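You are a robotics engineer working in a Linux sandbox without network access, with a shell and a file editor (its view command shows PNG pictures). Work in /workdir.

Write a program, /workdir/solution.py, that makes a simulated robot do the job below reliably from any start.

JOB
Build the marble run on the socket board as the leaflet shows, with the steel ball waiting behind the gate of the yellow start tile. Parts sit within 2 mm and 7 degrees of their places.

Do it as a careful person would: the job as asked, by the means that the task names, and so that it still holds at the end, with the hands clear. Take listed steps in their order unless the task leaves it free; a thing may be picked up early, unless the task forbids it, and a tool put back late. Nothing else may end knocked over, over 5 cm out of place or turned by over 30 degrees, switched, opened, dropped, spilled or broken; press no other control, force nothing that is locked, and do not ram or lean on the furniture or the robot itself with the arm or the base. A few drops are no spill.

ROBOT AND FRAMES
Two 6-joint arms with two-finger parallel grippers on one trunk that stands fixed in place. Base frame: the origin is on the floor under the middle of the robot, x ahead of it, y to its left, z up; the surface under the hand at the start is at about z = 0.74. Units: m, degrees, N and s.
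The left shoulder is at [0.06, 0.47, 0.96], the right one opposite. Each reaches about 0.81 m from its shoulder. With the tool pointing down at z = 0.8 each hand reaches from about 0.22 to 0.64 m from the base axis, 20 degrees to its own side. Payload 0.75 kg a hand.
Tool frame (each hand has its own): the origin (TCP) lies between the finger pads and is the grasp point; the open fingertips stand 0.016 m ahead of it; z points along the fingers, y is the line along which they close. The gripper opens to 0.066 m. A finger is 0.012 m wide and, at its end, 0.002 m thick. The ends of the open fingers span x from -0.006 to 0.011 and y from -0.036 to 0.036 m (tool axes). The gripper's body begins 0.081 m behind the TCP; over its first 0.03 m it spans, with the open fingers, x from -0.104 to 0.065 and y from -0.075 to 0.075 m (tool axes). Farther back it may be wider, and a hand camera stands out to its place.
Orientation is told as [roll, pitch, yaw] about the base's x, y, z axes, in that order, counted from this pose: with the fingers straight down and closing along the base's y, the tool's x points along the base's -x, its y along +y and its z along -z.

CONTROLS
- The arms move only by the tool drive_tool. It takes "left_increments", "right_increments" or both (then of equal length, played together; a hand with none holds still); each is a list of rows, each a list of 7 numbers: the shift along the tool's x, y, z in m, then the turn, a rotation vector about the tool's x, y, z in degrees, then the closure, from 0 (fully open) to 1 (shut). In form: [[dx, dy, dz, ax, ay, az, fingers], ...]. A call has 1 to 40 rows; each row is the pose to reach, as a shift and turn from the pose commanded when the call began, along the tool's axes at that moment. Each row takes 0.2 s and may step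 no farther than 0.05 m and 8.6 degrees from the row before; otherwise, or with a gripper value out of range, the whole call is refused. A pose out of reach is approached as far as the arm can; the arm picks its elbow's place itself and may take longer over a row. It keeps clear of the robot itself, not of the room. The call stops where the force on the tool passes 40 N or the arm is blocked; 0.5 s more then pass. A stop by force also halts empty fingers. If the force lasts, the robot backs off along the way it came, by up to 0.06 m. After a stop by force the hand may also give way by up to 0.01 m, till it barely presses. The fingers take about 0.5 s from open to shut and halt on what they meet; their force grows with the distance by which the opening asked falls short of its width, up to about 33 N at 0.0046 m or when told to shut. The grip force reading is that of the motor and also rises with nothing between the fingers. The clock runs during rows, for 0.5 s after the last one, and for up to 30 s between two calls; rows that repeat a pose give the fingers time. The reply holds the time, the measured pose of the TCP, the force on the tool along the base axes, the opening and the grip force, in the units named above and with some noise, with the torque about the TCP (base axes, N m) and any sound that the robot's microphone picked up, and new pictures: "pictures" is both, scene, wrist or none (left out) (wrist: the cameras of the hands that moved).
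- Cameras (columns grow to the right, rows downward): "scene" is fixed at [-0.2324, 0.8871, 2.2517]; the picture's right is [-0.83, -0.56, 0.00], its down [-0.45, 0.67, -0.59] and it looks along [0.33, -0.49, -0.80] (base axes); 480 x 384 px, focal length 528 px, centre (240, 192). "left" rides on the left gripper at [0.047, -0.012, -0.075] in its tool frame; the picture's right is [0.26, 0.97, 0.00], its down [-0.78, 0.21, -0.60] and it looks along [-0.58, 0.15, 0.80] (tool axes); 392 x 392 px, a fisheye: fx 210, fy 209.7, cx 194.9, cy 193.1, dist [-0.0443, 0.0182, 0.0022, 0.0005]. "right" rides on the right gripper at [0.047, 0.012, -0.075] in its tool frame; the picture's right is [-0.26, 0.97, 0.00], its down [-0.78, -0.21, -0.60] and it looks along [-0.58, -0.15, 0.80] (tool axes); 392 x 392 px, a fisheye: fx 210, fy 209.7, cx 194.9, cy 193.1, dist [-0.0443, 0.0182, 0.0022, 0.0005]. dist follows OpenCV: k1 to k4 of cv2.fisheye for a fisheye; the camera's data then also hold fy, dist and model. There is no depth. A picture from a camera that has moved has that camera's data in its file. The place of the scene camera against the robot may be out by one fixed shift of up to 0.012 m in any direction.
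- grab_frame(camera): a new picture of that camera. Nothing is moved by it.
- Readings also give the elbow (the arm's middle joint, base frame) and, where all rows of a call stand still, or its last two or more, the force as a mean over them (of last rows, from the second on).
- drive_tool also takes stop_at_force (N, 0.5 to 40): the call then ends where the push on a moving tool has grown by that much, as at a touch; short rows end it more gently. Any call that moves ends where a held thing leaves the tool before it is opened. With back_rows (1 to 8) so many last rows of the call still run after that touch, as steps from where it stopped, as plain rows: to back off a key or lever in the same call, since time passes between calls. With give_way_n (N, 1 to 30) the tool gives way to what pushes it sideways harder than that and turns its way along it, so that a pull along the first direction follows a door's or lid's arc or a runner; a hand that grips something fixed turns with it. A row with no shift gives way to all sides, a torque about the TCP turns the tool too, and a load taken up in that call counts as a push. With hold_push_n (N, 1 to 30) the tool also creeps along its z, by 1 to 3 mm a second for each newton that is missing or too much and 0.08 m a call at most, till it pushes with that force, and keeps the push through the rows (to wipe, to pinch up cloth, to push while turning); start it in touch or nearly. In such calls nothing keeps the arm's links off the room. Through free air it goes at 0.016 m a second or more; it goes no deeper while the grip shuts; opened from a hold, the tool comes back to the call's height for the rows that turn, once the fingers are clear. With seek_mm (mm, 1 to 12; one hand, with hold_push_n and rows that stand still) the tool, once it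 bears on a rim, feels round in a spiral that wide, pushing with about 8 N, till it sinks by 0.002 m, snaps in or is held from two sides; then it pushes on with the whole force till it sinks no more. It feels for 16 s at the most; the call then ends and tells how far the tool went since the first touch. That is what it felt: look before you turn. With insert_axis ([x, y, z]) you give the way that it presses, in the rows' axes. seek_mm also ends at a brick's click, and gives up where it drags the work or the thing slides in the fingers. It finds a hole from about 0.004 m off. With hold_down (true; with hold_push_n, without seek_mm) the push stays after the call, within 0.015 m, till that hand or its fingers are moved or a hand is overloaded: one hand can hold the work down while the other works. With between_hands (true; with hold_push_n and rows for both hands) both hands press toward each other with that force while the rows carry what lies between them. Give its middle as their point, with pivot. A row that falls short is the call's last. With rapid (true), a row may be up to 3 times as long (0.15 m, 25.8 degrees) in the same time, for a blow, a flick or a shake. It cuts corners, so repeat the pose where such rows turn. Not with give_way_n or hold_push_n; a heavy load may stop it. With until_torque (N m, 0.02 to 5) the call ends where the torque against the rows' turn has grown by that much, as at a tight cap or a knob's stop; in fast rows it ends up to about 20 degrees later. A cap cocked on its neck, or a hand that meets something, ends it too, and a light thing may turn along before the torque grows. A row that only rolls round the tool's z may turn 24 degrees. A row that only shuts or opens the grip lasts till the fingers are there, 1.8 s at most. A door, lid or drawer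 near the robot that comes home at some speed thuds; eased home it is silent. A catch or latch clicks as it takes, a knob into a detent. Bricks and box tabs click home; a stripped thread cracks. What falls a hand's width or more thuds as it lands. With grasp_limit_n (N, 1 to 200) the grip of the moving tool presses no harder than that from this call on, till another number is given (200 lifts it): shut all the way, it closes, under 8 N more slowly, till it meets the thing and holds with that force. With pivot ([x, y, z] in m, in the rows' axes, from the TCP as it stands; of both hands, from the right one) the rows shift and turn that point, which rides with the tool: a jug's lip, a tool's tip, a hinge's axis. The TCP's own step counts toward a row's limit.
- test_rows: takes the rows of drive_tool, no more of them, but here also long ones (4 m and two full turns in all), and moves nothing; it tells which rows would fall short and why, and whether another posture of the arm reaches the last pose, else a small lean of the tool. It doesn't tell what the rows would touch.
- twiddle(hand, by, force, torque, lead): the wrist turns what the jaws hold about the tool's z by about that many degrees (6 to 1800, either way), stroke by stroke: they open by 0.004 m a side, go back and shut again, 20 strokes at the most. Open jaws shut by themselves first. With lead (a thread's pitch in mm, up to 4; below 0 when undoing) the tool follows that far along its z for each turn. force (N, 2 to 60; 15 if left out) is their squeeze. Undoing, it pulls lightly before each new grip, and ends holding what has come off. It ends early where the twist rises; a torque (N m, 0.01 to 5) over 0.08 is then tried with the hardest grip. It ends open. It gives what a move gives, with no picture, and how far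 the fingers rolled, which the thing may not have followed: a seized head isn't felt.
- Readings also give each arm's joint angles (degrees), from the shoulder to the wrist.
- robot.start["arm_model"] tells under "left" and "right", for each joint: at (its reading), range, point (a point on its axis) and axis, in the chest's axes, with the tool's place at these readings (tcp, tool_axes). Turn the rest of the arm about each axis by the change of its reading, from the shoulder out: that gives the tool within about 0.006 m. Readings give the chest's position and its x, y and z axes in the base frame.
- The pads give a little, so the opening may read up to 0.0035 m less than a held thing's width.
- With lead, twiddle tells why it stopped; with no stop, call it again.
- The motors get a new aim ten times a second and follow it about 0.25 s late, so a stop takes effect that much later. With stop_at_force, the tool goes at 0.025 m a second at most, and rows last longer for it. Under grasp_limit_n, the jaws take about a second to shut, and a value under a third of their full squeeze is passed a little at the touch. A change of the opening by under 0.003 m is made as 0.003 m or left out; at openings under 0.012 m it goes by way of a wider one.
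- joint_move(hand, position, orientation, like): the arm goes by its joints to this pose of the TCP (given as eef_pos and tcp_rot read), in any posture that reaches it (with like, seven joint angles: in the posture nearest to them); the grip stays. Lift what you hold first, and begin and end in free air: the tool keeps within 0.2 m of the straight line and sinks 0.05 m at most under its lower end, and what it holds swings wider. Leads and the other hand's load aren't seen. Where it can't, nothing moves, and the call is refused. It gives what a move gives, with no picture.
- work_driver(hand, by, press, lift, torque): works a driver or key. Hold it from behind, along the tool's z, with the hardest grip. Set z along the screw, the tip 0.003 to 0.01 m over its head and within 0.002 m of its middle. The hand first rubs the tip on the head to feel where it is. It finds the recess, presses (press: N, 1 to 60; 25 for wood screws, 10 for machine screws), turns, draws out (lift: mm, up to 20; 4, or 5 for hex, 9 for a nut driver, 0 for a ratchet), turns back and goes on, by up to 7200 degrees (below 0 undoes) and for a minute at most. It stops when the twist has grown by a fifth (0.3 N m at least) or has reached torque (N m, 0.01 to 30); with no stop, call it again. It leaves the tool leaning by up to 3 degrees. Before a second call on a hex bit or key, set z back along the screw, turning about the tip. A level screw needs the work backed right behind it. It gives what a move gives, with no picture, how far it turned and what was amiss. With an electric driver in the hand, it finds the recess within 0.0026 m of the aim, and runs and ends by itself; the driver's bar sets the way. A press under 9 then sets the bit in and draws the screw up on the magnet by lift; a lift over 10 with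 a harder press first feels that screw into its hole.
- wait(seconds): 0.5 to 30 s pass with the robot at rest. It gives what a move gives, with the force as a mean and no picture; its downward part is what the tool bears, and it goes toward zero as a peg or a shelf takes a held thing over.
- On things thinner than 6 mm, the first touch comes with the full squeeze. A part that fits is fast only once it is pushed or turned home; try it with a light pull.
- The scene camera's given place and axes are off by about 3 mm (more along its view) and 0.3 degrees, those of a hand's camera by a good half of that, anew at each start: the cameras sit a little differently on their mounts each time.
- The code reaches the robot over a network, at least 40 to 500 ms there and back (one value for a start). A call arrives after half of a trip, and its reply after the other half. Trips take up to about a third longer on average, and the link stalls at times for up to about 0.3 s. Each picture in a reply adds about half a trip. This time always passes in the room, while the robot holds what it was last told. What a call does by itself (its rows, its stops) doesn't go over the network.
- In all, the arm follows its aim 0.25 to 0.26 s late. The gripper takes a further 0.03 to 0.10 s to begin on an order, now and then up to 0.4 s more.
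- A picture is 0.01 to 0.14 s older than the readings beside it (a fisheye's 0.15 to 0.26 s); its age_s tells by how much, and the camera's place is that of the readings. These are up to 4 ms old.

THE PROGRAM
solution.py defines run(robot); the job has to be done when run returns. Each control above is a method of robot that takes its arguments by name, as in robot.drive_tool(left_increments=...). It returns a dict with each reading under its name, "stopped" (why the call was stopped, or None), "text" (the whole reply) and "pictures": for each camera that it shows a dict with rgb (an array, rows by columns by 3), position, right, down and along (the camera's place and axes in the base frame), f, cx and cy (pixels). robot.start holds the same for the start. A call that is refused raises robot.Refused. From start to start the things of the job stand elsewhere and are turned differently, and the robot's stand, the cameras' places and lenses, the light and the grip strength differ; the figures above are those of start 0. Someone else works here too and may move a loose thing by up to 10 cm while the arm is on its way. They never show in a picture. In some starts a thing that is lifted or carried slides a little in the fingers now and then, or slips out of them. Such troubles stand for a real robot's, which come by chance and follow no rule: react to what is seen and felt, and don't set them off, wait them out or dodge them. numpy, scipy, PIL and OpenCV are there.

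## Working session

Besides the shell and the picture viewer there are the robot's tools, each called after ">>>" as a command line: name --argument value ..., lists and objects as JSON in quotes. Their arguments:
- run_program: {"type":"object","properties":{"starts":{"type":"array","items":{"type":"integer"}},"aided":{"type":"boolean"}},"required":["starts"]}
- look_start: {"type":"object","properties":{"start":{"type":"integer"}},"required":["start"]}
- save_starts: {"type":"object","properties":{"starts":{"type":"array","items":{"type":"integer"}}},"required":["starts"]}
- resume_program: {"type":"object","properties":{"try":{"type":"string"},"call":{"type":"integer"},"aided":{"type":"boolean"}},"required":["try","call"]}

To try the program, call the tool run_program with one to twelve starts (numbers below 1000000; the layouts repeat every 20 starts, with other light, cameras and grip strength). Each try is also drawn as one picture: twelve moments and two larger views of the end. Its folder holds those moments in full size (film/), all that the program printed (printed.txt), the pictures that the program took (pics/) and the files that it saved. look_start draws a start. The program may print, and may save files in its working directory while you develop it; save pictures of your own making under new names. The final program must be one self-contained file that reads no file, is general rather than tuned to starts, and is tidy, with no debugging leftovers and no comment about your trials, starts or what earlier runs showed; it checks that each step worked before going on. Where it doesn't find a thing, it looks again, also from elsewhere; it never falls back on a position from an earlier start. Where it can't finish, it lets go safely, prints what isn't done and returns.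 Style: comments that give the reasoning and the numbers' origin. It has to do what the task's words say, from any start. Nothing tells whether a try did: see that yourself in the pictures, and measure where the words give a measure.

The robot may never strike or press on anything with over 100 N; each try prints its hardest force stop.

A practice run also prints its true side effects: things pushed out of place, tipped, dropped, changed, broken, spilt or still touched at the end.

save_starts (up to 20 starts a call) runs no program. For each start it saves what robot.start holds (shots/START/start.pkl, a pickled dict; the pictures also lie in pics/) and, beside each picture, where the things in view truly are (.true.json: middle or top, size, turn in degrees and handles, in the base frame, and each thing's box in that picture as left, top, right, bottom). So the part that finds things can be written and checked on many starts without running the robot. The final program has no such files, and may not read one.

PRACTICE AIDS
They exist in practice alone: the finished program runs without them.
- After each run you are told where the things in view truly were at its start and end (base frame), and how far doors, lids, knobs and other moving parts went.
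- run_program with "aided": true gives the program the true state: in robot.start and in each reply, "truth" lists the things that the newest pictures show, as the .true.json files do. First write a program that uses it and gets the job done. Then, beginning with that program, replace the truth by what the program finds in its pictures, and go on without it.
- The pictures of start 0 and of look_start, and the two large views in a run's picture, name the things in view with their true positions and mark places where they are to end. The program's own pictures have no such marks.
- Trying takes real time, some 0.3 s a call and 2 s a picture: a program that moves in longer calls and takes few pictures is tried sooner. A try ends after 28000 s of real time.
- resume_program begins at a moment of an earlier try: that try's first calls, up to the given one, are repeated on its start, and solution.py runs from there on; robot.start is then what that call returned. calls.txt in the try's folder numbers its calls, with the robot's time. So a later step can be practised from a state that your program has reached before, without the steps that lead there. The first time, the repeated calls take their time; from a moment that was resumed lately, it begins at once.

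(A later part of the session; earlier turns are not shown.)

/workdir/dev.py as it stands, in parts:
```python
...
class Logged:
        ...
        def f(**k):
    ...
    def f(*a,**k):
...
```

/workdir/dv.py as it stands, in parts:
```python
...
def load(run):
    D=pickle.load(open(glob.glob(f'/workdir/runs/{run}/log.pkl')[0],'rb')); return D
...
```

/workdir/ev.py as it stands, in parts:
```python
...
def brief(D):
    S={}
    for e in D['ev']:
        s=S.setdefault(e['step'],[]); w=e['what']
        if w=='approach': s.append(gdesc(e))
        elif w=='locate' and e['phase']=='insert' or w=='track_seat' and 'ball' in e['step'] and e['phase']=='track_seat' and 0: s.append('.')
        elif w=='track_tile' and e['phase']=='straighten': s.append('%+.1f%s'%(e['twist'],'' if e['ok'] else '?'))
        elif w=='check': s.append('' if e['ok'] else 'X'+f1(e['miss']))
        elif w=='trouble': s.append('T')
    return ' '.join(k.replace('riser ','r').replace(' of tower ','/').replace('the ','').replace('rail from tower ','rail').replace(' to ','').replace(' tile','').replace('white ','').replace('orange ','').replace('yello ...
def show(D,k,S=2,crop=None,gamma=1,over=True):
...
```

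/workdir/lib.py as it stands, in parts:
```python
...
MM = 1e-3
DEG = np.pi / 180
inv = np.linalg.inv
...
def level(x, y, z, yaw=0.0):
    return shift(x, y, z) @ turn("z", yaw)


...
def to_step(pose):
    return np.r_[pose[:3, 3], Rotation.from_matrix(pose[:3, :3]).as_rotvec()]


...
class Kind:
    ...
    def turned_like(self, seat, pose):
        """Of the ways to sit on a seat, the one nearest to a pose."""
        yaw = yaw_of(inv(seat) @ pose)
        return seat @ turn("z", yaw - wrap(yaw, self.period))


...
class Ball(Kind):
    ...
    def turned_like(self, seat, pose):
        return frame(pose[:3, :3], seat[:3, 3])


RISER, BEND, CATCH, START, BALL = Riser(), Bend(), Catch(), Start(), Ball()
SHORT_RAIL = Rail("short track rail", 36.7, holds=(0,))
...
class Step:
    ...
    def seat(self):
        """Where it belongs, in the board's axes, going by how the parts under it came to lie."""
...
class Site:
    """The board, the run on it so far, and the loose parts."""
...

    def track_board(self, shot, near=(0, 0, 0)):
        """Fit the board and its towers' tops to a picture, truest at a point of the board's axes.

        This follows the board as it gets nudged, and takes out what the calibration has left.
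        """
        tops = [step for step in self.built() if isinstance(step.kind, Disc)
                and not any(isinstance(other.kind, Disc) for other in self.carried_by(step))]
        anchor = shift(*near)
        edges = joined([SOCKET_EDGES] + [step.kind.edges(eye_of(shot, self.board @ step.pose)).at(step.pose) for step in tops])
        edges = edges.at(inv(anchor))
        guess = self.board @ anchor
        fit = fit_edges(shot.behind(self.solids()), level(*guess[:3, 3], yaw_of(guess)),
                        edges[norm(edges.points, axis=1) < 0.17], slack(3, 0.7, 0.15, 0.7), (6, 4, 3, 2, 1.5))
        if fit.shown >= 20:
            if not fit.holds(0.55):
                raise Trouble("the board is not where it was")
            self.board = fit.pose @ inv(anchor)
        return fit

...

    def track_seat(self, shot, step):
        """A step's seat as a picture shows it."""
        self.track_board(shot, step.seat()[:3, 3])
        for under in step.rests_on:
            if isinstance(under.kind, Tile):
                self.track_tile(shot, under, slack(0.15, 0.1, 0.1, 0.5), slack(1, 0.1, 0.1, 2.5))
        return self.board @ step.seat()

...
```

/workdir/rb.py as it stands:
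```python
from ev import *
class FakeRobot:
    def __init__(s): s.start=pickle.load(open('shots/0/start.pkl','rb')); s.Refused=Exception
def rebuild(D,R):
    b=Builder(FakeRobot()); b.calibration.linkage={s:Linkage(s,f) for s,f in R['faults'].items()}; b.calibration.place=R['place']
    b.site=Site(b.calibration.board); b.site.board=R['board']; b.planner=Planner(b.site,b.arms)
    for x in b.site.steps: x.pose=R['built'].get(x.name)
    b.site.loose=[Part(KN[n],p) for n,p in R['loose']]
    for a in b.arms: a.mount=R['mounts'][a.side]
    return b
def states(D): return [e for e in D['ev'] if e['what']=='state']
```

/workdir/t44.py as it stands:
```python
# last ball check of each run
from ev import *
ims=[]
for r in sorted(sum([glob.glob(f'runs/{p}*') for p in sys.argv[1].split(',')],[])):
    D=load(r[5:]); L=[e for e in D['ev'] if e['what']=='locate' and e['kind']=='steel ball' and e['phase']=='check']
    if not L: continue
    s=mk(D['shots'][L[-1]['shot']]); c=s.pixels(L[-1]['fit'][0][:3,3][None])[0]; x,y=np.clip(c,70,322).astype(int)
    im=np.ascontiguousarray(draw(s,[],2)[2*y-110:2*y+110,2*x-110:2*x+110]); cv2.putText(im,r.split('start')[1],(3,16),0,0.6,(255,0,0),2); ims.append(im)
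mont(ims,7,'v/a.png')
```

>>> run_program --starts '[203,206,210,211,212,213,214,215,216,217,218,222]'

```text
start 203: the program ran to its end; ended at 866 s after 516 calls; force stops 0; side effects: none; picture: runs/038_start203/film.png
truly, at the start (base frame, m): socket board middle [0.557, 0.11, 0.748], turned -95.0 degrees; teal riser middle [0.404, 0.477, 0.75], turned 74.0 degrees; teal riser middle [0.401, 0.343, 0.751], turned -150.0 degrees; teal riser middle [0.474, 0.487, 0.751], turned -170.0 degrees; teal riser middle [0.473, 0.353, 0.75], turned -108.0 degrees; teal riser middle [0.546, 0.459, 0.75], turned -106.0 degrees; teal riser middle [0.546, 0.371, 0.75], turned -78.0 degrees; teal riser middle [0.618, 0.459, 0.75], turned -95.0 degrees; teal riser middle [0.618, 0.371, 0.75], turned -66.0 degrees; yellow start tile middle [0.391, -0.297, 0.754], turned -14.0 degrees; white bend tile middle [0.482, -0.187, 0.751], turned 76.0 degrees; white bend tile middle [0.489, -0.295, 0.751], turned 11.0 degrees; orange catch tile middle [0.388, -0.189, 0.751], turned -124.0 degrees; short track rail middle [0.55, -0.187, 0.754], turned -89.0 degrees; long track rail middle [0.598, -0.238, 0.754], turned -89.0 degrees; short track rail middle [0.553, -0.291, 0.754], turned -89.0 degrees
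truly, at the end (base frame, m): socket board middle [0.557, 0.11, 0.748], turned -95.0 degrees; teal riser middle [0.518, 0.264, 0.77], turned 25.0 degrees; teal riser middle [0.601, 0.016, 0.76], turned 145.0 degrees; teal riser middle [0.518, 0.264, 0.79], turned 85.0 degrees; teal riser middle [0.518, 0.264, 0.76], turned 145.0 degrees; teal riser middle [0.616, 0.195, 0.76], turned -96.0 degrees; teal riser middle [0.518, 0.264, 0.78], turned -155.0 degrees; teal riser middle [0.616, 0.196, 0.77], turned -96.0 degrees; yellow start tile middle [0.518, 0.264, 0.803], turned -35.0 degrees; white bend tile middle [0.616, 0.196, 0.79], turned 84.0 degrees; white bend tile middle [0.601, 0.016, 0.77], turned 25.0 degrees; orange catch tile middle [0.492, -0.035, 0.76], turned -156.0 degrees; short track rail middle [0.546, -0.009, 0.766], turned -155.0 degrees; long track rail middle [0.608, 0.107, 0.781], turned -95.0 degrees; short track rail middle [0.567, 0.23, 0.796], turned -34.0 degrees; tile tray middle [0.485, -0.242, 0.746], turned -89.0 degrees
Trouble: the yellow start tile is no longer where it was seen
clock 866 calls 516 shots 138

start 206: the program ran to its end; ended at 893 s after 573 calls; force stops 0; side effects: none; picture: runs/038_start206/film.png
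truly, at the start (base frame, m): socket board middle [0.498, 0.093, 0.748], turned 99.0 degrees; teal riser middle [0.352, 0.459, 0.75], turned -83.0 degrees; teal riser middle [0.352, 0.371, 0.75], turned -101.0 degrees; teal riser middle [0.427, 0.445, 0.75], turned -82.0 degrees; teal riser middle [0.424, 0.371, 0.75], turned -87.0 degrees; teal riser middle [0.496, 0.459, 0.75], turned -106.0 degrees; teal riser middle [0.496, 0.371, 0.75], turned -78.0 degrees; teal riser middle [0.572, 0.488, 0.751], turned 134.0 degrees; teal riser middle [0.581, 0.389, 0.75], turned -115.0 degrees; yellow start tile middle [0.366, -0.303, 0.754], turned -16.0 degrees; white bend tile middle [0.462, -0.197, 0.751], turned 74.0 degrees; white bend tile middle [0.458, -0.323, 0.751], turned -165.0 degrees; orange catch tile middle [0.368, -0.195, 0.751], turned -126.0 degrees; short track rail middle [0.53, -0.201, 0.754], turned -91.0 degrees; long track rail middle [0.575, -0.254, 0.754], turned -91.0 degrees; short track rail middle [0.528, -0.305, 0.754], turned -91.0 degrees
truly, at the end (base frame, m): socket board middle [0.498, 0.093, 0.748], turned 99.0 degrees; teal riser middle [0.572, -0.048, 0.78], turned -80.0 degrees; teal riser middle [0.572, -0.047, 0.76], turned -21.0 degrees; teal riser middle [0.572, -0.048, 0.77], turned -81.0 degrees; teal riser middle [0.572, -0.048, 0.79], turned 39.0 degrees; teal riser middle [0.46, -0.004, 0.76], turned 159.0 degrees; yellow start tile middle [0.572, -0.048, 0.803], turned 158.0 degrees; white bend tile middle [0.433, 0.174, 0.77], turned -141.0 degrees; white bend tile middle [0.46, -0.004, 0.79], turned -81.0 degrees; orange catch tile middle [0.526, 0.249, 0.76], turned 40.0 degrees; short track rail middle [0.479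, 0.211, 0.766], turned -142.0 degrees; long track rail middle [0.446, 0.085, 0.781], turned -81.0 degrees; short track rail middle [0.516, -0.025, 0.796], turned -21.0 degrees; steel ball middle [0.58, -0.051, 0.812], turned 156.0 degrees; tile tray middle [0.462, -0.253, 0.746], turned -91.0 degrees; riser tray middle [0.46, 0.415, 0.744], turned -90.0 degrees
riser 1 of tower 1: it lies askew
Trouble: the teal riser is no longer where it was seen
clock 893 calls 573 shots 147

start 210: the program ran to its end; ended at 909 s after 551 calls; force stops 0; side effects: none; picture: runs/038_start210/film.png
truly, at the start (base frame, m): socket board middle [0.52, 0.041, 0.748], turned -89.0 degrees; teal riser middle [0.352, 0.409, 0.75], turned -83.0 degrees; teal riser middle [0.352, 0.321, 0.75], turned -101.0 degrees; teal riser middle [0.424, 0.409, 0.75], turned -70.0 degrees; teal riser middle [0.423, 0.297, 0.75], turned -49.0 degrees; teal riser middle [0.496, 0.409, 0.75], turned -106.0 degrees; teal riser middle [0.498, 0.288, 0.751], turned 94.0 degrees; teal riser middle [0.568, 0.409, 0.75], turned -95.0 degrees; teal riser middle [0.568, 0.307, 0.75], turned -155.0 degrees; yellow start tile middle [0.363, -0.333, 0.754], turned -15.0 degrees; white bend tile middle [0.457, -0.225, 0.751], turned 75.0 degrees; white bend tile middle [0.461, -0.333, 0.751], turned 10.0 degrees; orange catch tile middle [0.363, -0.225, 0.751], turned -125.0 degrees; short track rail middle [0.525, -0.226, 0.754], turned -90.0 degrees; long track rail middle [0.571, -0.278, 0.754], turned -90.0 degrees; short track rail middle [0.525, -0.33, 0.754], turned -90.0 degrees
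truly, at the end (base frame, m): socket board middle [0.52, 0.041, 0.748], turned -89.0 degrees; teal riser middle [0.575, -0.048, 0.76], turned -89.0 degrees; yellow start tile middle [0.465, 0.189, 0.803], turned -29.0 degrees; white bend tile middle [0.575, -0.048, 0.77], turned 33.0 degrees; white bend tile middle [0.57, 0.132, 0.79], turned 91.0 degrees; orange catch tile middle [0.472, -0.11, 0.76], turned -149.0 degrees; short track rail middle [0.525, -0.078, 0.767], turned -149.0 degrees; long track rail middle [0.572, 0.041, 0.781], turned 91.0 degrees; short track rail middle [0.518, 0.161, 0.796], turned -28.0 degrees; tile tray middle [0.459, -0.278, 0.746], turned -90.0 degrees; riser tray middle [0.46, 0.364, 0.744], turned -90.0 degrees; black plug middle [0.56, 0.838, 0.746], turned -180.0 degrees
truly, parts that move: blue release key slides from 0 (shut) to 5 (open) mm: -0 at the start, -0 to -0 on the way, -0 at the end
clock 909 calls 551 shots 142

start 211: the program ran to its end; ended at 688 s after 478 calls; force stops 0; side effects: none; picture: runs/038_start211/film.png
truly, at the start (base frame, m): socket board middle [0.45, 0.004, 0.748], turned -94.0 degrees; teal riser middle [0.302, 0.359, 0.75], turned -83.0 degrees; teal riser middle [0.302, 0.271, 0.75], turned -101.0 degrees; teal riser middle [0.374, 0.359, 0.75], turned -70.0 degrees; teal riser middle [0.374, 0.271, 0.75], turned -87.0 degrees; teal riser middle [0.446, 0.359, 0.75], turned -106.0 degrees; teal riser middle [0.446, 0.271, 0.75], turned -78.0 degrees; teal riser middle [0.531, 0.373, 0.75], turned 50.0 degrees; teal riser middle [0.518, 0.271, 0.75], turned -66.0 degrees; yellow start tile middle [0.322, -0.396, 0.754], turned -12.0 degrees; white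 bend tile middle [0.41, -0.282, 0.751], turned 78.0 degrees; white bend tile middle [0.408, -0.392, 0.751], turned -85.0 degrees; orange catch tile middle [0.316, -0.288, 0.751], turned -122.0 degrees; short track rail middle [0.478, -0.28, 0.754], turned -87.0 degrees; long track rail middle [0.527, -0.329, 0.754], turned -87.0 degrees; short track rail middle [0.484, -0.384, 0.754], turned -87.0 degrees
truly, at the end (base frame, m): socket board middle [0.45, 0.004, 0.748], turned -94.0 degrees; teal riser middle [0.409, 0.158, 0.77], turned -155.0 degrees; teal riser middle [0.495, -0.09, 0.76], turned -35.0 degrees; teal riser middle [0.508, 0.09, 0.77], turned -95.0 degrees; teal riser middle [0.41, 0.158, 0.76], turned -35.0 degrees; teal riser middle [0.508, 0.09, 0.76], turned -95.0 degrees; yellow start tile middle [0.409, 0.159, 0.803], turned -35.0 degrees; white bend tile middle [0.508, 0.09, 0.79], turned 86.0 degrees; white bend tile middle [0.495, -0.09, 0.77], turned 25.0 degrees; orange catch tile middle [0.386, -0.141, 0.76], turned -154.0 degrees; short track rail middle [0.457, 0.125, 0.796], turned 145.0 degrees; long track rail middle [0.501, 0.0, 0.781], turned 86.0 degrees; short track rail middle [0.441, -0.115, 0.766], turned -155.0 degrees; steel ball middle [0.401, 0.164, 0.812], turned 77.0 degrees; tile tray middle [0.414, -0.336, 0.746], turned -87.0 degrees; riser tray middle [0.41, 0.315, 0.744], turned -90.0 degrees
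truly, parts that move: blue release key slides from 0 (shut) to 5 (open) mm: -0 at the start, -0 to -0 on the way, -0 at the end
clock 688 calls 478 shots 127

start 212: the program ran to its end; ended at 749 s after 479 calls; force stops 0; side effects: none; picture: runs/038_start212/film.png
truly, at the start (base frame, m): socket board middle [0.447, 0.058, 0.748], turned -86.0 degrees; teal riser middle [0.302, 0.409, 0.75], turned -83.0 degrees; teal riser middle [0.302, 0.321, 0.75], turned -101.0 degrees; teal riser middle [0.374, 0.409, 0.75], turned -70.0 degrees; teal riser middle [0.374, 0.321, 0.75], turned -87.0 degrees; teal riser middle [0.446, 0.409, 0.75], turned -106.0 degrees; teal riser middle [0.446, 0.321, 0.75], turned -78.0 degrees; teal riser middle [0.518, 0.409, 0.75], turned -95.0 degrees; teal riser middle [0.518, 0.321, 0.75], turned -66.0 degrees; yellow start tile middle [0.293, -0.362, 0.754], turned -11.0 degrees; white bend tile middle [0.379, -0.247, 0.751], turned 79.0 degrees; white bend tile middle [0.391, -0.355, 0.751], turned 14.0 degrees; orange catch tile middle [0.285, -0.254, 0.751], turned -121.0 degrees; short track rail middle [0.447, -0.244, 0.754], turned -86.0 degrees; long track rail middle [0.497, -0.293, 0.754], turned -86.0 degrees; short track rail middle [0.455, -0.348, 0.754], turned -86.0 degrees
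truly, at the end (base frame, m): socket board middle [0.447, 0.058, 0.748], turned -86.0 degrees; teal riser middle [0.384, 0.204, 0.79], turned -87.0 degrees; teal riser middle [0.384, 0.204, 0.76], turned 154.0 degrees; teal riser middle [0.492, 0.152, 0.76], turned 154.0 degrees; teal riser middle [0.384, 0.204, 0.77], turned 153.0 degrees; teal riser middle [0.491, 0.152, 0.77], turned -86.0 degrees; teal riser middle [0.385, 0.204, 0.78], turned 153.0 degrees; yellow start tile middle [0.384, 0.204, 0.803], turned -27.0 degrees; white bend tile middle [0.505, -0.027, 0.77], turned 35.0 degrees; white bend tile middle [0.491, 0.152, 0.79], turned 95.0 degrees; orange catch tile middle [0.406, -0.095, 0.76], turned -147.0 degrees; short track rail middle [0.456, -0.061, 0.766], turned 34.0 degrees; long track rail middle [0.498, 0.062, 0.781], turned 95.0 degrees; short track rail middle [0.438, 0.178, 0.796], turned 154.0 degrees; steel ball middle [0.376, 0.207, 0.812], turned 172.0 degrees; tile tray middle [0.385, -0.301, 0.746], turned -86.0 degrees
clock 749 calls 479 shots 129

start 213: the program ran to its end; ended at 855 s after 459 calls; force stops 0; side effects: none; picture: runs/038_start213/film.png
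truly, at the start (base frame, m): socket board middle [0.45, -0.02, 0.748], turned -92.0 degrees; teal riser middle [0.302, 0.359, 0.75], turned -83.0 degrees; teal riser middle [0.302, 0.271, 0.75], turned -101.0 degrees; teal riser middle [0.374, 0.359, 0.75], turned -70.0 degrees; teal riser middle [0.374, 0.271, 0.75], turned -87.0 degrees; teal riser middle [0.446, 0.359, 0.75], turned -106.0 degrees; teal riser middle [0.445, 0.251, 0.75], turned -104.0 degrees; teal riser middle [0.538, 0.384, 0.751], turned 161.0 degrees; teal riser middle [0.518, 0.271, 0.75], turned -66.0 degrees; yellow start tile middle [0.322, -0.398, 0.754], turned -17.0 degrees; white bend tile middle [0.419, -0.293, 0.751], turned 73.0 degrees; white bend tile middle [0.42, -0.401, 0.751], turned 8.0 degrees; orange catch tile middle [0.325, -0.29, 0.751], turned -127.0 degrees; short track rail middle [0.487, -0.297, 0.754], turned -92.0 degrees; long track rail middle [0.531, -0.35, 0.754], turned -92.0 degrees; short track rail middle [0.484, -0.401, 0.754], turned -92.0 degrees
truly, at the end (base frame, m): socket board middle [0.45, -0.02, 0.748], turned -92.0 degrees; teal riser middle [0.499, -0.112, 0.76], turned -92.0 degrees; teal riser middle [0.506, 0.069, 0.77], turned -92.0 degrees; teal riser middle [0.505, 0.068, 0.76], turned -152.0 degrees; yellow start tile middle [0.403, 0.132, 0.803], turned -32.0 degrees; white bend tile middle [0.498, -0.112, 0.77], turned 29.0 degrees; white bend tile middle [0.506, 0.069, 0.79], turned 87.0 degrees; orange catch tile middle [0.393, -0.168, 0.76], turned -152.0 degrees; short track rail middle [0.453, 0.101, 0.796], turned 149.0 degrees; long track rail middle [0.502, -0.022, 0.781], turned -92.0 degrees; steel ball middle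 [0.395, 0.137, 0.812], turned -113.0 degrees; tile tray middle [0.42, -0.347, 0.746], turned -92.0 degrees; riser tray middle [0.41, 0.315, 0.744], turned -90.0 degrees; shirt basket middle [0.665, -0.605, 0.785], turned 180.0 degrees; yellow t-shirt middle [0.674, -0.608, 0.776], its own corners (two of the hem, then the upper outer ends) [[0.67, -0.529, 0.745], [0.678, -0.601, 0.745], [0.576, -0.657, 0.745], [0.751, -0.553, 0.745]], the middle of its top edge [0.651, -0.692, 0.749], 20% lying open
clock 854 calls 459 shots 124

start 214: the program ran to its end; ended at 831 s after 504 calls; force stops 0; side effects: none; picture: runs/038_start214/film.png
truly, at the start (base frame, m): socket board middle [0.548, 0.007, 0.748], turned -86.0 degrees; teal riser middle [0.402, 0.359, 0.75], turned -83.0 degrees; teal riser middle [0.404, 0.287, 0.75], turned 22.0 degrees; teal riser middle [0.474, 0.359, 0.75], turned -70.0 degrees; teal riser middle [0.474, 0.271, 0.75], turned -87.0 degrees; teal riser middle [0.546, 0.359, 0.75], turned -106.0 degrees; teal riser middle [0.546, 0.271, 0.75], turned -78.0 degrees; teal riser middle [0.618, 0.359, 0.75], turned -95.0 degrees; teal riser middle [0.618, 0.271, 0.75], turned -66.0 degrees; yellow start tile middle [0.408, -0.381, 0.754], turned -17.0 degrees; white bend tile middle [0.506, -0.276, 0.751], turned 73.0 degrees; white bend tile middle [0.506, -0.384, 0.751], turned 8.0 degrees; orange catch tile middle [0.412, -0.273, 0.751], turned -127.0 degrees; short track rail middle [0.573, -0.281, 0.754], turned -92.0 degrees; long track rail middle [0.618, -0.334, 0.754], turned -92.0 degrees; short track rail middle [0.57, -0.384, 0.754], turned -92.0 degrees
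truly, at the end (base frame, m): socket board middle [0.548, 0.007, 0.748], turned -86.0 degrees; teal riser middle [0.487, 0.153, 0.76], turned -87.0 degrees; teal riser middle [0.595, 0.099, 0.76], turned -147.0 degrees; teal riser middle [0.486, 0.154, 0.78], turned 153.0 degrees; teal riser middle [0.487, 0.154, 0.77], turned -87.0 degrees; teal riser middle [0.595, 0.099, 0.77], turned -87.0 degrees; yellow start tile middle [0.486, 0.154, 0.803], turned -27.0 degrees; white bend tile middle [0.605, -0.08, 0.77], turned 38.0 degrees; white bend tile middle [0.595, 0.099, 0.79], turned 96.0 degrees; orange catch tile middle [0.505, -0.146, 0.76], turned -146.0 degrees; short track rail middle [0.541, 0.125, 0.796], turned 153.0 degrees; long track rail middle [0.6, 0.009, 0.781], turned -88.0 degrees; short track rail middle [0.556, -0.114, 0.766], turned 31.0 degrees; steel ball middle [0.478, 0.159, 0.812], turned 63.0 degrees; tile tray middle [0.506, -0.33, 0.746], turned -92.0 degrees; riser tray middle [0.51, 0.315, 0.744], turned -90.0 degrees
clock 831 calls 504 shots 130

start 215: the program ran to its end; ended at 864 s after 496 calls; force stops 0; side effects: none; picture: runs/038_start215/film.png
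truly, at the start (base frame, m): socket board middle [0.439, 0.013, 0.748], turned -89.0 degrees; teal riser middle [0.302, 0.359, 0.75], turned -83.0 degrees; teal riser middle [0.302, 0.271, 0.75], turned -101.0 degrees; teal riser middle [0.374, 0.359, 0.75], turned -70.0 degrees; teal riser middle [0.374, 0.271, 0.75], turned -87.0 degrees; teal riser middle [0.446, 0.359, 0.75], turned -106.0 degrees; teal riser middle [0.446, 0.271, 0.75], turned -78.0 degrees; teal riser middle [0.514, 0.392, 0.751], turned 93.0 degrees; teal riser middle [0.536, 0.268, 0.751], turned -111.0 degrees; yellow start tile middle [0.304, -0.388, 0.754], turned -16.0 degrees; white bend tile middle [0.401, -0.282, 0.751], turned 74.0 degrees; white bend tile middle [0.405, -0.407, 0.751], turned 76.0 degrees; orange catch tile middle [0.307, -0.28, 0.751], turned -126.0 degrees; short track rail middle [0.468, -0.286, 0.754], turned -91.0 degrees; long track rail middle [0.513, -0.339, 0.754], turned -91.0 degrees; short track rail middle [0.466, -0.39, 0.754], turned -91.0 degrees
truly, at the end (base frame, m): socket board middle [0.439, 0.013, 0.748], turned -89.0 degrees; teal riser middle [0.386, 0.162, 0.76], turned 151.0 degrees; teal riser middle [0.49, 0.104, 0.76], turned 151.0 degrees; yellow start tile middle [0.386, 0.163, 0.803], turned -29.0 degrees; white bend tile middle [0.492, -0.077, 0.77], turned 32.0 degrees; white bend tile middle [0.489, 0.104, 0.79], turned 92.0 degrees; orange catch tile middle [0.389, -0.138, 0.76], turned -150.0 degrees; short track rail middle [0.441, -0.108, 0.766], turned 30.0 degrees; long track rail middle [0.491, 0.014, 0.781], turned 90.0 degrees; short track rail middle [0.437, 0.133, 0.796], turned 149.0 degrees; steel ball middle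 [0.378, 0.167, 0.812], turned -154.0 degrees; tile tray middle [0.401, -0.337, 0.746], turned -91.0 degrees; black plug middle [0.51, 0.788, 0.746], turned -180.0 degrees; riser tray middle [0.41, 0.315, 0.744], turned -90.0 degrees; blue plug middle [0.575, 0.781, 0.746], turned 180.0 degrees; shirt basket middle [0.665, -0.605, 0.785], turned 180.0 degrees
truly, parts that move: blue release key slides from 0 (shut) to 5 (open) mm: -0 at the start, -0 to -0 on the way, -0 at the end
clock 864 calls 496 shots 131

start 216: the program ran to its end; ended at 874 s after 521 calls; force stops 0; side effects: none; picture: runs/038_start216/film.png
truly, at the start (base frame, m): socket board middle [0.473, 0.104, 0.748], turned -89.0 degrees; teal riser middle [0.302, 0.459, 0.75], turned -83.0 degrees; teal riser middle [0.302, 0.371, 0.75], turned -101.0 degrees; teal riser middle [0.374, 0.459, 0.75], turned -70.0 degrees; teal riser middle [0.374, 0.371, 0.75], turned -87.0 degrees; teal riser middle [0.446, 0.459, 0.75], turned -106.0 degrees; teal riser middle [0.446, 0.371, 0.75], turned -78.0 degrees; teal riser middle [0.518, 0.459, 0.75], turned -95.0 degrees; teal riser middle [0.518, 0.371, 0.75], turned -66.0 degrees; yellow start tile middle [0.292, -0.303, 0.754], turned -10.0 degrees; white bend tile middle [0.376, -0.187, 0.751], turned 80.0 degrees; white bend tile middle [0.396, -0.315, 0.751], turned 73.0 degrees; orange catch tile middle [0.282, -0.196, 0.751], turned -120.0 degrees; short track rail middle [0.444, -0.183, 0.754], turned -85.0 degrees; long track rail middle [0.494, -0.231, 0.754], turned -85.0 degrees; short track rail middle [0.453, -0.287, 0.754], turned -85.0 degrees
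truly, at the end (base frame, m): socket board middle [0.473, 0.104, 0.748], turned -89.0 degrees; teal riser middle [0.418, 0.253, 0.79], turned -149.0 degrees; teal riser middle [0.417, 0.253, 0.78], turned 151.0 degrees; teal riser middle [0.417, 0.253, 0.77], turned -89.0 degrees; teal riser middle [0.523, 0.195, 0.77], turned -89.0 degrees; teal riser middle [0.523, 0.195, 0.76], turned 151.0 degrees; teal riser middle [0.418, 0.253, 0.76], turned 151.0 degrees; yellow start tile middle [0.417, 0.253, 0.803], turned -29.0 degrees; white bend tile middle [0.522, 0.195, 0.79], turned 92.0 degrees; white bend tile middle [0.526, 0.015, 0.77], turned 30.0 degrees; orange catch tile middle [0.424, -0.047, 0.76], turned -148.0 degrees; short track rail middle [0.469, 0.224, 0.796], turned -29.0 degrees; long track rail middle [0.524, 0.105, 0.781], turned -89.0 degrees; short track rail middle [0.475, -0.016, 0.766], turned 31.0 degrees; steel ball middle [0.409, 0.257, 0.812], turned 59.0 degrees; tile tray middle [0.382, -0.242, 0.746], turned -85.0 degrees
truly, parts that move: blue release key slides from 0 (shut) to 5 (open) mm: -0 at the start, -0 to -0 on the way, -0 at the end
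Trouble: the teal riser is no longer where it was seen
clock 874 calls 521 shots 138

start 217: the program ran to its end; ended at 911 s after 549 calls; force stops 0; side effects: none; picture: runs/038_start217/film.png
truly, at the start (base frame, m): socket board middle [0.493, -0.013, 0.748], turned -104.0 degrees; teal riser middle [0.354, 0.339, 0.75], turned -111.0 degrees; teal riser middle [0.352, 0.271, 0.75], turned -101.0 degrees; teal riser middle [0.424, 0.359, 0.75], turned -70.0 degrees; teal riser middle [0.424, 0.271, 0.75], turned -87.0 degrees; teal riser middle [0.496, 0.359, 0.75], turned -106.0 degrees; teal riser middle [0.496, 0.271, 0.75], turned -78.0 degrees; teal riser middle [0.568, 0.359, 0.75], turned -95.0 degrees; teal riser middle [0.57, 0.294, 0.75], turned -80.0 degrees; yellow start tile middle [0.364, -0.399, 0.754], turned -15.0 degrees; white bend tile middle [0.458, -0.291, 0.751], turned 75.0 degrees; white bend tile middle [0.454, -0.414, 0.751], turned -170.0 degrees; orange catch tile middle [0.364, -0.291, 0.751], turned -125.0 degrees; short track rail middle [0.526, -0.293, 0.754], turned -90.0 degrees; long track rail middle [0.572, -0.345, 0.754], turned -90.0 degrees; short track rail middle [0.526, -0.397, 0.754], turned -90.0 degrees
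truly, at the end (base frame, m): socket board middle [0.493, -0.013, 0.748], turned -104.0 degrees; teal riser middle [0.564, 0.062, 0.76], turned -164.0 degrees; teal riser middle [0.564, 0.063, 0.77], turned -104.0 degrees; yellow start tile middle [0.477, 0.146, 0.803], turned -41.0 degrees; white bend tile middle [0.522, -0.113, 0.77], turned 16.0 degrees; white bend tile middle [0.564, 0.063, 0.79], turned 77.0 degrees; orange catch tile middle [0.407, -0.147, 0.76], turned -163.0 degrees; short track rail middle [0.464, -0.13, 0.766], turned 16.0 degrees; long track rail middle [0.543, -0.026, 0.781], turned 76.0 degrees; short track rail middle [0.521, 0.105, 0.796], turned -45.0 degrees; steel ball middle [0.47, 0.153, 0.812], turned 51.0 degrees; tile tray middle [0.46, -0.346, 0.746], turned -90.0 degrees; riser tray middle [0.46, 0.315, 0.744], turned -90.0 degrees
Trouble: the teal riser is no longer where it was seen
clock 911 calls 549 shots 139

start 218: the program ran to its end; ended at 814 s after 456 calls; force stops 0; side effects: none; picture: runs/038_start218/film.png
truly, at the start (base frame, m): socket board middle [0.442, 0.082, 0.748], turned -84.0 degrees; teal riser middle [0.302, 0.459, 0.75], turned -83.0 degrees; teal riser middle [0.302, 0.371, 0.75], turned -101.0 degrees; teal riser middle [0.374, 0.459, 0.75], turned -70.0 degrees; teal riser middle [0.374, 0.371, 0.75], turned -87.0 degrees; teal riser middle [0.446, 0.459, 0.75], turned -106.0 degrees; teal riser middle [0.446, 0.371, 0.75], turned -78.0 degrees; teal riser middle [0.518, 0.459, 0.75], turned -95.0 degrees; teal riser middle [0.518, 0.371, 0.75], turned -66.0 degrees; yellow start tile middle [0.314, -0.299, 0.754], turned -15.0 degrees; white bend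 tile middle [0.408, -0.191, 0.751], turned 75.0 degrees; white bend tile middle [0.412, -0.299, 0.751], turned 10.0 degrees; orange catch tile middle [0.314, -0.191, 0.751], turned -125.0 degrees; short track rail middle [0.476, -0.193, 0.754], turned -90.0 degrees; long track rail middle [0.522, -0.245, 0.754], turned -90.0 degrees; short track rail middle [0.476, -0.297, 0.754], turned -90.0 degrees
truly, at the end (base frame, m): socket board middle [0.442, 0.082, 0.748], turned -84.0 degrees; teal riser middle [0.376, 0.226, 0.79], turned -84.0 degrees; teal riser middle [0.376, 0.226, 0.78], turned -144.0 degrees; teal riser middle [0.376, 0.226, 0.76], turned -144.0 degrees; teal riser middle [0.485, 0.177, 0.76], turned -144.0 degrees; teal riser middle [0.485, 0.177, 0.77], turned -144.0 degrees; teal riser middle [0.376, 0.226, 0.77], turned 156.0 degrees; yellow start tile middle [0.376, 0.226, 0.803], turned -24.0 degrees; white bend tile middle [0.503, -0.003, 0.77], turned 34.0 degrees; white bend tile middle [0.485, 0.177, 0.79], turned 98.0 degrees; orange catch tile middle [0.405, -0.072, 0.76], turned -145.0 degrees; short track rail middle [0.454, -0.037, 0.766], turned -144.0 degrees; long track rail middle [0.495, 0.087, 0.781], turned 95.0 degrees; short track rail middle [0.431, 0.201, 0.796], turned 156.0 degrees; steel ball middle [0.368, 0.23, 0.812], turned 70.0 degrees; tile tray middle [0.41, -0.245, 0.746], turned -90.0 degrees
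clock 814 calls 456 shots 126

start 222: the program ran to its end; ended at 718 s after 478 calls; force stops 0; side effects: none; picture: runs/038_start222/film.png
truly, at the start (base frame, m): socket board middle [0.556, 0.005, 0.748], turned -87.0 degrees; teal riser middle [0.402, 0.359, 0.75], turned -83.0 degrees; teal riser middle [0.4, 0.243, 0.751], turned 28.0 degrees; teal riser middle [0.474, 0.359, 0.75], turned -70.0 degrees; teal riser middle [0.471, 0.287, 0.75], turned 87.0 degrees; teal riser middle [0.546, 0.359, 0.75], turned -106.0 degrees; teal riser middle [0.546, 0.271, 0.75], turned -78.0 degrees; teal riser middle [0.618, 0.359, 0.75], turned -95.0 degrees; teal riser middle [0.618, 0.271, 0.75], turned -66.0 degrees; yellow start tile middle [0.391, -0.407, 0.754], turned -13.0 degrees; white bend tile middle [0.481, -0.296, 0.751], turned 77.0 degrees; white bend tile middle [0.489, -0.404, 0.751], turned 12.0 degrees; orange catch tile middle [0.388, -0.299, 0.751], turned -123.0 degrees; short track rail middle [0.549, -0.296, 0.754], turned -88.0 degrees; long track rail middle [0.597, -0.346, 0.754], turned -88.0 degrees; short track rail middle [0.553, -0.4, 0.754], turned -88.0 degrees
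truly, at the end (base frame, m): socket board middle [0.556, 0.005, 0.748], turned -87.0 degrees; teal riser middle [0.603, 0.097, 0.76], turned -27.0 degrees; teal riser middle [0.612, -0.083, 0.76], turned 33.0 degrees; yellow start tile middle [0.495, 0.152, 0.803], turned -27.0 degrees; white bend tile middle [0.612, -0.083, 0.77], turned 33.0 degrees; white bend tile middle [0.603, 0.097, 0.79], turned 93.0 degrees; orange catch tile middle [0.512, -0.148, 0.76], turned -147.0 degrees; short track rail middle [0.562, -0.116, 0.766], turned 33.0 degrees; long track rail middle [0.608, 0.007, 0.781], turned 93.0 degrees; short track rail middle [0.55, 0.124, 0.796], turned -27.0 degrees; tile tray middle [0.485, -0.349, 0.746], turned -88.0 degrees; riser tray middle [0.51, 0.315, 0.744], turned -90.0 degrees
truly, parts that move: blue release key slides from 0 (shut) to 5 (open) mm: -0 at the start, -0 to -0 on the way, -0 at the end
clock 718 calls 478 shots 129
```

```bash
cd /workdir && export OMP_NUM_THREADS=1 OPENBLAS_NUM_THREADS=1; cat > t58.py <<'EOF'
# final miss of each part from its nominal place, by the program's own last look
from rb import *
import glob
S=Site(level(0.5,0,0.756,-90*DEG)); nom={}
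for x in S.steps: x.pose=x.nominal if x.nominal is not None else x.seat(); nom[x.name]=(x.kind,x.pose)
short=lambda n:n.replace('riser ','r').replace(' of tower ','/').replace('the ','').replace('rail from tower ','R').replace(' to ','').replace(' tile','').replace('white ','').replace('orange ','').replace('yellow ','').replace(' behind gate','')
rows=[]
for r in sorted(sum([glob.glob(f'runs/{p}*') for p in sys.argv[1].split(',')],[])):
    D=load(r[5:]); e=[e for e in D['ev'] if e['what']=='finish'][-1]
    for n,p in e['built'].items():
        k,q=nom[n]
        if k is BALL: continue
        m=to_step(inv(k.turned_like(q,p))@p); rows.append((short(n),r[5:],m[0]/MM,m[1]/MM,m[5]/DEG))
for n in sorted({r[0] for r in rows}):
    v=[r for r in rows if r[0]==n]; a=np.array([r[2:] for r in v]); d=np.hypot(a[:,0],a[:,1]); o=np.argsort(-d)[:3]
    print('%-9s mean %s sd %s max yaw %.1f worst'%(n,np.round(a.mean(0),2),np.round(a.std(0),2),np.abs(a[:,2]).max()),' '.join('%.1f(%s %.1f %.1f %.1f)'%(d[i],v[i][1][-3:],*a[i]) for i in o))
EOF
timeout 500 python3 t58.py 029,031,033,038; timeout 300 python3 ev.py 038 | cut -c1-420 | grep -E '203|206|214|210'; timeout 200 python3 t44.py 038 && echo montage ok
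```

```text
R12       mean [-0.37 -0.01 -0.14] sd [0.92 0.42 0.79] max yaw 1.9 worst 2.4(173 -2.4 0.0 -0.7) 2.2(211 -2.1 -0.7 -0.9) 2.0(213 -2.0 0.2 1.2)
R23       mean [-0.26 -0.3  -0.13] sd [0.74 0.56 0.57] max yaw 1.6 worst 2.1(203 -1.9 -0.9 0.2) 1.9(142 -1.8 -0.5 -1.3) 1.7(194 -1.6 -0.6 -0.5)
R34       mean [ 0.14  0.12 -0.05] sd [0.77 0.42 0.51] max yaw 1.8 worst 2.1(210 -2.0 0.3 -0.1) 1.8(154 1.8 0.1 -0.1) 1.4(182 1.3 0.4 -0.4)
bend/2    mean [0.15 0.21 0.02] sd [0.4  0.56 1.  ] max yaw 2.3 worst 1.6(203 0.9 1.2 -0.7) 1.4(183 0.0 1.4 -1.5) 1.3(175 0.2 1.3 1.2)
bend/3    mean [-0.3  -0.05  0.19] sd [0.29 0.28 1.21] max yaw 3.8 worst 1.0(178 -0.8 -0.4 -0.4) 0.9(222 -0.9 -0.3 -0.8) 0.9(217 -0.8 -0.2 -0.1)
catch/4   mean [-0.02  0.    0.  ] sd [0.18 0.23 0.76] max yaw 1.9 worst 0.6(168 0.0 0.6 0.6) 0.5(163 0.1 0.5 -0.4) 0.5(204 -0.4 -0.2 0.7)
r1/1      mean [ 0.01 -0.05 -0.01] sd [0.22 0.22 0.48] max yaw 0.9 worst 0.7(206 0.1 -0.7 0.1) 0.5(181 0.4 0.3 0.8) 0.5(211 0.2 0.4 -0.1)
r1/2      mean [ 0.05  0.02 -0.07] sd [0.22 0.22 0.57] max yaw 1.8 worst 0.6(186 -0.5 -0.3 -0.3) 0.5(217 0.5 -0.0 0.3) 0.5(173 -0.3 -0.4 0.4)
r1/3      mean [0.   0.04 0.05] sd [0.21 0.23 0.58] max yaw 2.0 worst 0.6(142 -0.3 0.5 0.4) 0.6(210 -0.2 0.5 -0.2) 0.5(214 -0.3 0.5 -0.6)
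r2/1      mean [-0.02 -0.15 -0.03] sd [0.31 0.37 0.66] max yaw 2.1 worst 0.9(181 0.8 0.2 0.8) 0.8(154 -0.2 -0.7 0.1) 0.8(175 -0.3 -0.7 0.4)
r2/2      mean [-0.05 -0.1  -0.15] sd [0.33 0.32 0.58] max yaw 2.0 worst 0.8(182 -0.0 -0.8 -0.2) 0.7(186 -0.7 -0.2 0.2) 0.7(215 -0.5 -0.5 -0.2)
r3/1      mean [-0.07 -0.17 -0.06] sd [0.37 0.43 0.74] max yaw 2.5 worst 1.0(141 -0.7 -0.8 0.0) 1.0(182 0.7 -0.7 -0.3) 0.9(211 -0.3 -0.9 -0.4)
r3/2      mean [-0.15 -0.27 -0.09] sd [0.43 0.39 0.7 ] max yaw 1.6 worst 1.2(194 -0.1 -1.2 1.0) 1.1(211 -0.4 -1.0 -0.0) 1.0(180 -0.7 -0.8 0.8)
r4/1      mean [-0.11 -0.24 -0.29] sd [0.46 0.52 0.67] max yaw 1.6 worst 1.5(173 -1.3 -0.7 0.3) 1.3(141 -0.6 -1.1 -1.3) 1.3(214 -0.7 -1.0 -0.3)
start/1   mean [-0.18  0.07 -0.09] sd [0.71 0.54 0.94] max yaw 3.3 worst 1.9(214 -1.7 0.8 -0.7) 1.7(141 -1.6 -0.5 -0.9) 1.5(173 -1.2 0.9 -1.4)
038_start203 r1/3:L40.. r1/2:L20... r2/2:L20.. r3/2:L20... r1/1:L0.. r2/1:L0.. r3/1:L0.. r4/1:L0.. bend/3:R15L40.. bend/2:R15L20.. catch/4:R15.. start/1:R15TL10.. recover300: rail34:R28.. rail23:R16L28.. rail12:R20L10.. ball:R30L20 str3:-0.2 str2:-0.4 str4:-0.3 str1:+0.4 final:
038_start206 r1/1:L0R25..X[-1.7 1.1 1.8 2.3 5.0 -3.6]X[-1.2 1.1 1.8 2.6 4.6 -3.7]X[-1.9 1.4 2.2 2.8 5.0 -4.0]R25.. r2/1:L0R25.. r3/1:L0R25.. r4/1:L0TR30.. recover196: r1/2:L20.. r2/2:L15.. r3/2:L15.. r1/3:L0.. start/1:R30.. bend/2:R15.. catch/4:R0L5.. bend/3:R0L5.. rail12:R20..X[-0.1 0.1 1.8 2.3 -1.5 0.5] rail23:R2L8.. rail34:R2L8... ball:R30 str1:-0.8 str2:+0.6 str4:+0.9 str3:-0.2? final:
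038_start210 r1/3:L0R30... r1/2:L14... r2/2:L15..... r3/2:L15.... r1/1:L0.. r2/1:L0.. r3/1:L0.. r4/1:L0... bend/3:R30... bend/2:R0L15.. catch/4:R0.. start/1:R15L0.. rail23:R0L30..X[0.8 -0.0 2.0 0.6 1.2 0.1] rail34:R6..X[-2.1 0.5 0.0 12.0 2.9 0.0]X[-2.1 -0.1 1.0 0.9 1.3 0.3] rail12:R18L10.. ball:R10L30 str3:+1.9 str2:-0.6 str4:-0.1 str1:+0.2 final:X[-2.0 -0.1 0.4 -0.0 1.7 0.6]X[-2.2 0.0 1.1 2.4 1.2 0.4]X[0.8 -0.2 1.7 
038_start214 r1/3:L0R30.. r1/2:L25... r2/2:L25.. r3/2:L25... r1/1:L0.. r2/1:L0.. r3/1:L0.. r4/1:L0.... bend/3:R30.. bend/2:R10L25.. catch/4:R0.. start/1:R10L10... rail23:R14...X[nan nan nan nan nan nan] rail34:R6.. rail12:R2L38.. ball:R30L20 str3:+3.8 str2:+2.3 str4:+0.2 str1:-0.8 final:
montage ok
```

```bash
cd /workdir && export OMP_NUM_THREADS=1 OPENBLAS_NUM_THREADS=1; ls runs/038_start210 runs/038_start210/film | head -40; cat > t59.py <<'EOF'
# each look at a rail after it was let go: miss from the seat (along, across, up) and the seat's own offset from nominal
from rb import *
import glob
S=Site(level(0.5,0,0.756,-90*DEG)); nom={}
for x in S.steps: x.pose=x.nominal if x.nominal is not None else x.seat(); nom[x.name]=x.pose
out=[]
for r in sorted(sum([glob.glob(f'runs/{p}*') for p in sys.argv[1].split(',')],[])):
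    D=load(r[5:]); seat=board=None; by={}
    for e in D['ev']:
        if e['what']=='track_board': board=e['board']
        if e['what']=='track_seat': seat=inv(board)@e['seat']
        if e['what']=='check' and 'rail' in e['name'] and np.isfinite(e['miss'][0]):
            off=to_step(inv(nom[e['name']])@seat)[:2]/MM
            f=[x for x in D['ev'] if x['what']=='locate' and x['shot']==e['shot'] and 'rail' in x['kind']][-1]['fit'][0]
            m=to_step(inv(seat)@SHORT_RAIL.turned_like(inv(board)@f,seat))
            m=(inv(seat)@inv(board)@f)[:3,3]/MM
            by.setdefault(e['name'][-6:],[]).append((m[0],m[2],off[0]))
    print(r[5:8],r[-3:],' | '.join(n.replace(' to ','')+' '+' '.join('%+.1f(z%+.1f s%+.1f)'%v for v in vs) for n,vs in sorted(by.items())))
EOF
timeout 500 python3 t59.py 033,038 | cut -c1-250
```

```text
runs/038_start210:
calls.txt
film
film.png
log.pkl
pics
printed.txt
solution.py

runs/038_start210/film:
00_0s.png
01_38s.png
02_76s.png
03_113s.png
04_160s.png
05_225s.png
06_309s.png
07_427s.png
08_589s.png
09_694s.png
10_812s.png
11_909s.png
033 180 12 -1.1(z+0.8 s-0.4) -0.2(z-0.3 s-0.5) | 23 -0.8(z+1.2 s-0.3) -0.8(z+1.3 s-0.2) -0.6(z+0.7 s-0.3) | 34 +0.3(z+0.5 s+0.4) +0.2(z+0.3 s+0.4)
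033 181 12 -1.4(z+3.3 s-0.3) -1.5(z+0.5 s-0.3) +0.8(z+0.2 s-0.5) | 23 +0.4(z+0.5 s-0.3) +1.2(z+1.5 s-0.2) | 34 +0.8(z+0.6 s+0.1) +0.9(z+0.6 s+0.1)
033 182 12 +0.6(z+0.2 s-0.3) +0.5(z+0.4 s-0.4) | 23 -0.8(z+0.6 s+0.3) -0.1(z+0.5 s+0.3) | 34 +1.1(z+0.5 s+0.2) +1.1(z+0.3 s+0.2)
033 183 12 -0.2(z+0.1 s-0.5) -0.3(z+0.6 s-0.6) | 23 -0.0(z+1.2 s-0.3) -0.2(z+1.0 s-0.1) | 34 -0.0(z+1.7 s+0.2) +0.1(z+1.6 s+0.2)
033 185 12 +1.0(z-0.2 s-0.5) -0.3(z+0.8 s-0.6) | 23 -0.6(z+0.7 s-0.0) -0.7(z+0.8 s+0.1) | 34 -1.2(z+0.3 s+0.0) -1.1(z-0.0 s+0.0)
033 186 12 -1.3(z+2.1 s+0.9) -0.3(z+0.8 s+0.9) -1.0(z+1.6 s+0.9) -0.5(z+0.4 s+0.8) -0.3(z+2.1 s+0.8) +0.8(z+0.8 s+0.7) | 23 -0.5(z+1.2 s+0.0) -0.5(z+0.9 s+0.0) -0.4(z+0.9 s-0.0) | 34 -0.6(z+0.2 s-0.0) -1.3(z+0.3 s+0.0) -1.3(z+0.2 s+0.1)
033 187 12 -0.9(z+0.7 s-0.1) -0.6(z+0.4 s-0.4) | 23 +0.2(z+1.0 s-0.1) -0.0(z+1.1 s-0.2) | 34 +1.2(z+0.9 s+0.1) +1.0(z+0.2 s+0.2)
033 188 12 +0.2(z+0.6 s+0.2) +0.5(z+0.0 s+0.2) | 23 +0.8(z+1.0 s+0.3) +0.6(z+1.0 s+0.4) | 34 -0.3(z+1.5 s+0.3) -0.0(z-0.5 s+0.4)
033 189 12 -1.1(z+0.7 s-0.5) -0.9(z+0.0 s-0.6) | 23 -0.6(z+0.7 s-0.2) -0.8(z+0.6 s-0.1) | 34 +0.8(z+1.2 s+0.0) +0.7(z+0.4 s+0.2)
033 194 12 +0.5(z+0.3 s-0.9) +0.3(z+0.9 s-1.0) | 23 -1.8(z+0.6 s+0.0) -1.7(z+1.0 s+0.1) | 34 +0.4(z+0.4 s+0.2) +0.3(z+0.1 s+0.3)
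033 199 12 -1.0(z-0.4 s+0.2) -1.0(z+0.3 s+0.0) | 23 +0.6(z+1.0 s+0.2) +1.2(z+1.0 s-0.2) | 34 +0.7(z+0.8 s+0.1) +0.6(z+0.1 s+0.1)
033 204 12 -1.0(z+0.9 s-0.1) +1.0(z-0.5 s-0.4) | 23 +0.6(z+1.3 s-0.2) +0.8(z+1.2 s-0.3) | 34 +0.5(z+1.8 s-0.1) +1.0(z+0.3 s-0.1) +0.2(z+1.6 s-0.2)
038 203 12 -0.8(z+0.9 s-0.9) -0.4(z+0.6 s-0.9) | 23 -1.3(z+0.9 s-0.7) -1.4(z+0.8 s-0.4) | 34 -0.3(z+1.4 s+0.2) -0.1(z+1.2 s+0.1)
038 206 12 -0.1(z+1.8 s+0.1) +0.8(z+0.4 s+0.1) +0.3(z+1.0 s+0.3) | 23 -0.5(z+1.1 s-0.1) -0.3(z+1.2 s-0.1) | 34 -0.4(z+0.5 s+0.3) -1.1(z+0.4 s+0.2)
038 210 12 -0.8(z+0.6 s+0.1) +0.1(z+0.5 s-0.1) | 23 +0.8(z+2.0 s-0.3) +0.0(z+1.1 s-0.2) +0.8(z+1.7 s-0.3) -0.2(z+1.4 s-0.2) | 34 -2.1(z+0.0 s-0.0) -2.1(z+1.0 s-0.0) -1.8(z+1.3 s-0.1) -2.0(z+0.4 s-0.1) -2.2(z+1.1 s-0.1) -1.8(z+1.0 s-0.2)
038 211 12 -1.5(z+0.4 s-0.7) -1.3(z-0.2 s-0.8) | 23 -0.6(z+0.8 s+0.4) -0.5(z+0.7 s+0.5) | 34 -0.7(z+0.9 s+0.2) -0.8(z+0.7 s+0.3)
038 212 12 -0.2(z+0.4 s-0.1) -0.2(z+0.3 s+0.1) | 23 -0.2(z+1.0 s-0.0) +0.2(z+0.7 s-0.1) | 34 -0.1(z+0.6 s-0.1) -0.6(z+0.3 s+0.0)
038 213 12 -1.8(z+0.1 s-0.5) -1.5(z-0.3 s-0.6) | 23 +0.5(z+0.7 s-0.4) +0.2(z+1.1 s-0.2) | 34 -1.0(z+0.8 s+0.1) -1.6(z+0.9 s+0.1) -1.1(z+0.7 s+0.2)
038 214 12 +0.6(z+1.5 s-0.7) +1.1(z-0.2 s-0.7) | 23 +0.0(z+0.7 s+0.1) -0.0(z+0.8 s+0.3) | 34 +0.3(z+0.2 s+0.4) +0.4(z-0.1 s+0.3)
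038 215 12 -0.9(z+0.3 s+0.1) -0.6(z+0.1 s+0.0) | 23 -0.8(z+0.9 s+0.0) -0.6(z+1.0 s+0.1) | 34 -0.0(z+0.7 s-0.0) -0.1(z-0.0 s+0.0)
038 216 12 -0.9(z-0.1 s-0.5) -0.9(z-0.0 s-0.4) | 23 -0.1(z+0.6 s-0.5) -0.1(z+0.2 s-0.3) | 34 -0.3(z+1.2 s+0.1) -0.2(z+1.0 s-0.1)
038 217 12 -0.7(z-0.3 s-0.6) -0.4(z+0.0 s-0.9) | 23 -0.1(z+1.0 s+0.2) +0.7(z+1.0 s+0.2) | 34 -0.8(z+2.5 s+0.6) +0.1(z+0.1 s+0.6) -0.4(z+0.7 s+0.6)
038 218 12 -0.9(z+0.6 s+0.8) +0.1(z+0.3 s+0.8) | 23 -0.8(z+1.0 s+0.3) +0.1(z+0.5 s+0.1) | 34 -0.3(z-0.2 s+0.2) -0.2(z+0.3 s+0.2)
038 222 12 +0.7(z+1.0 s-0.7) +1.0(z-0.2 s-0.7) | 23 -0.3(z+1.1 s+0.2) -1.2(z+0.7 s+0.1) | 34 +0.6(z+0.7 s+0.5) +0.5(z-0.2 s+0.5)
```

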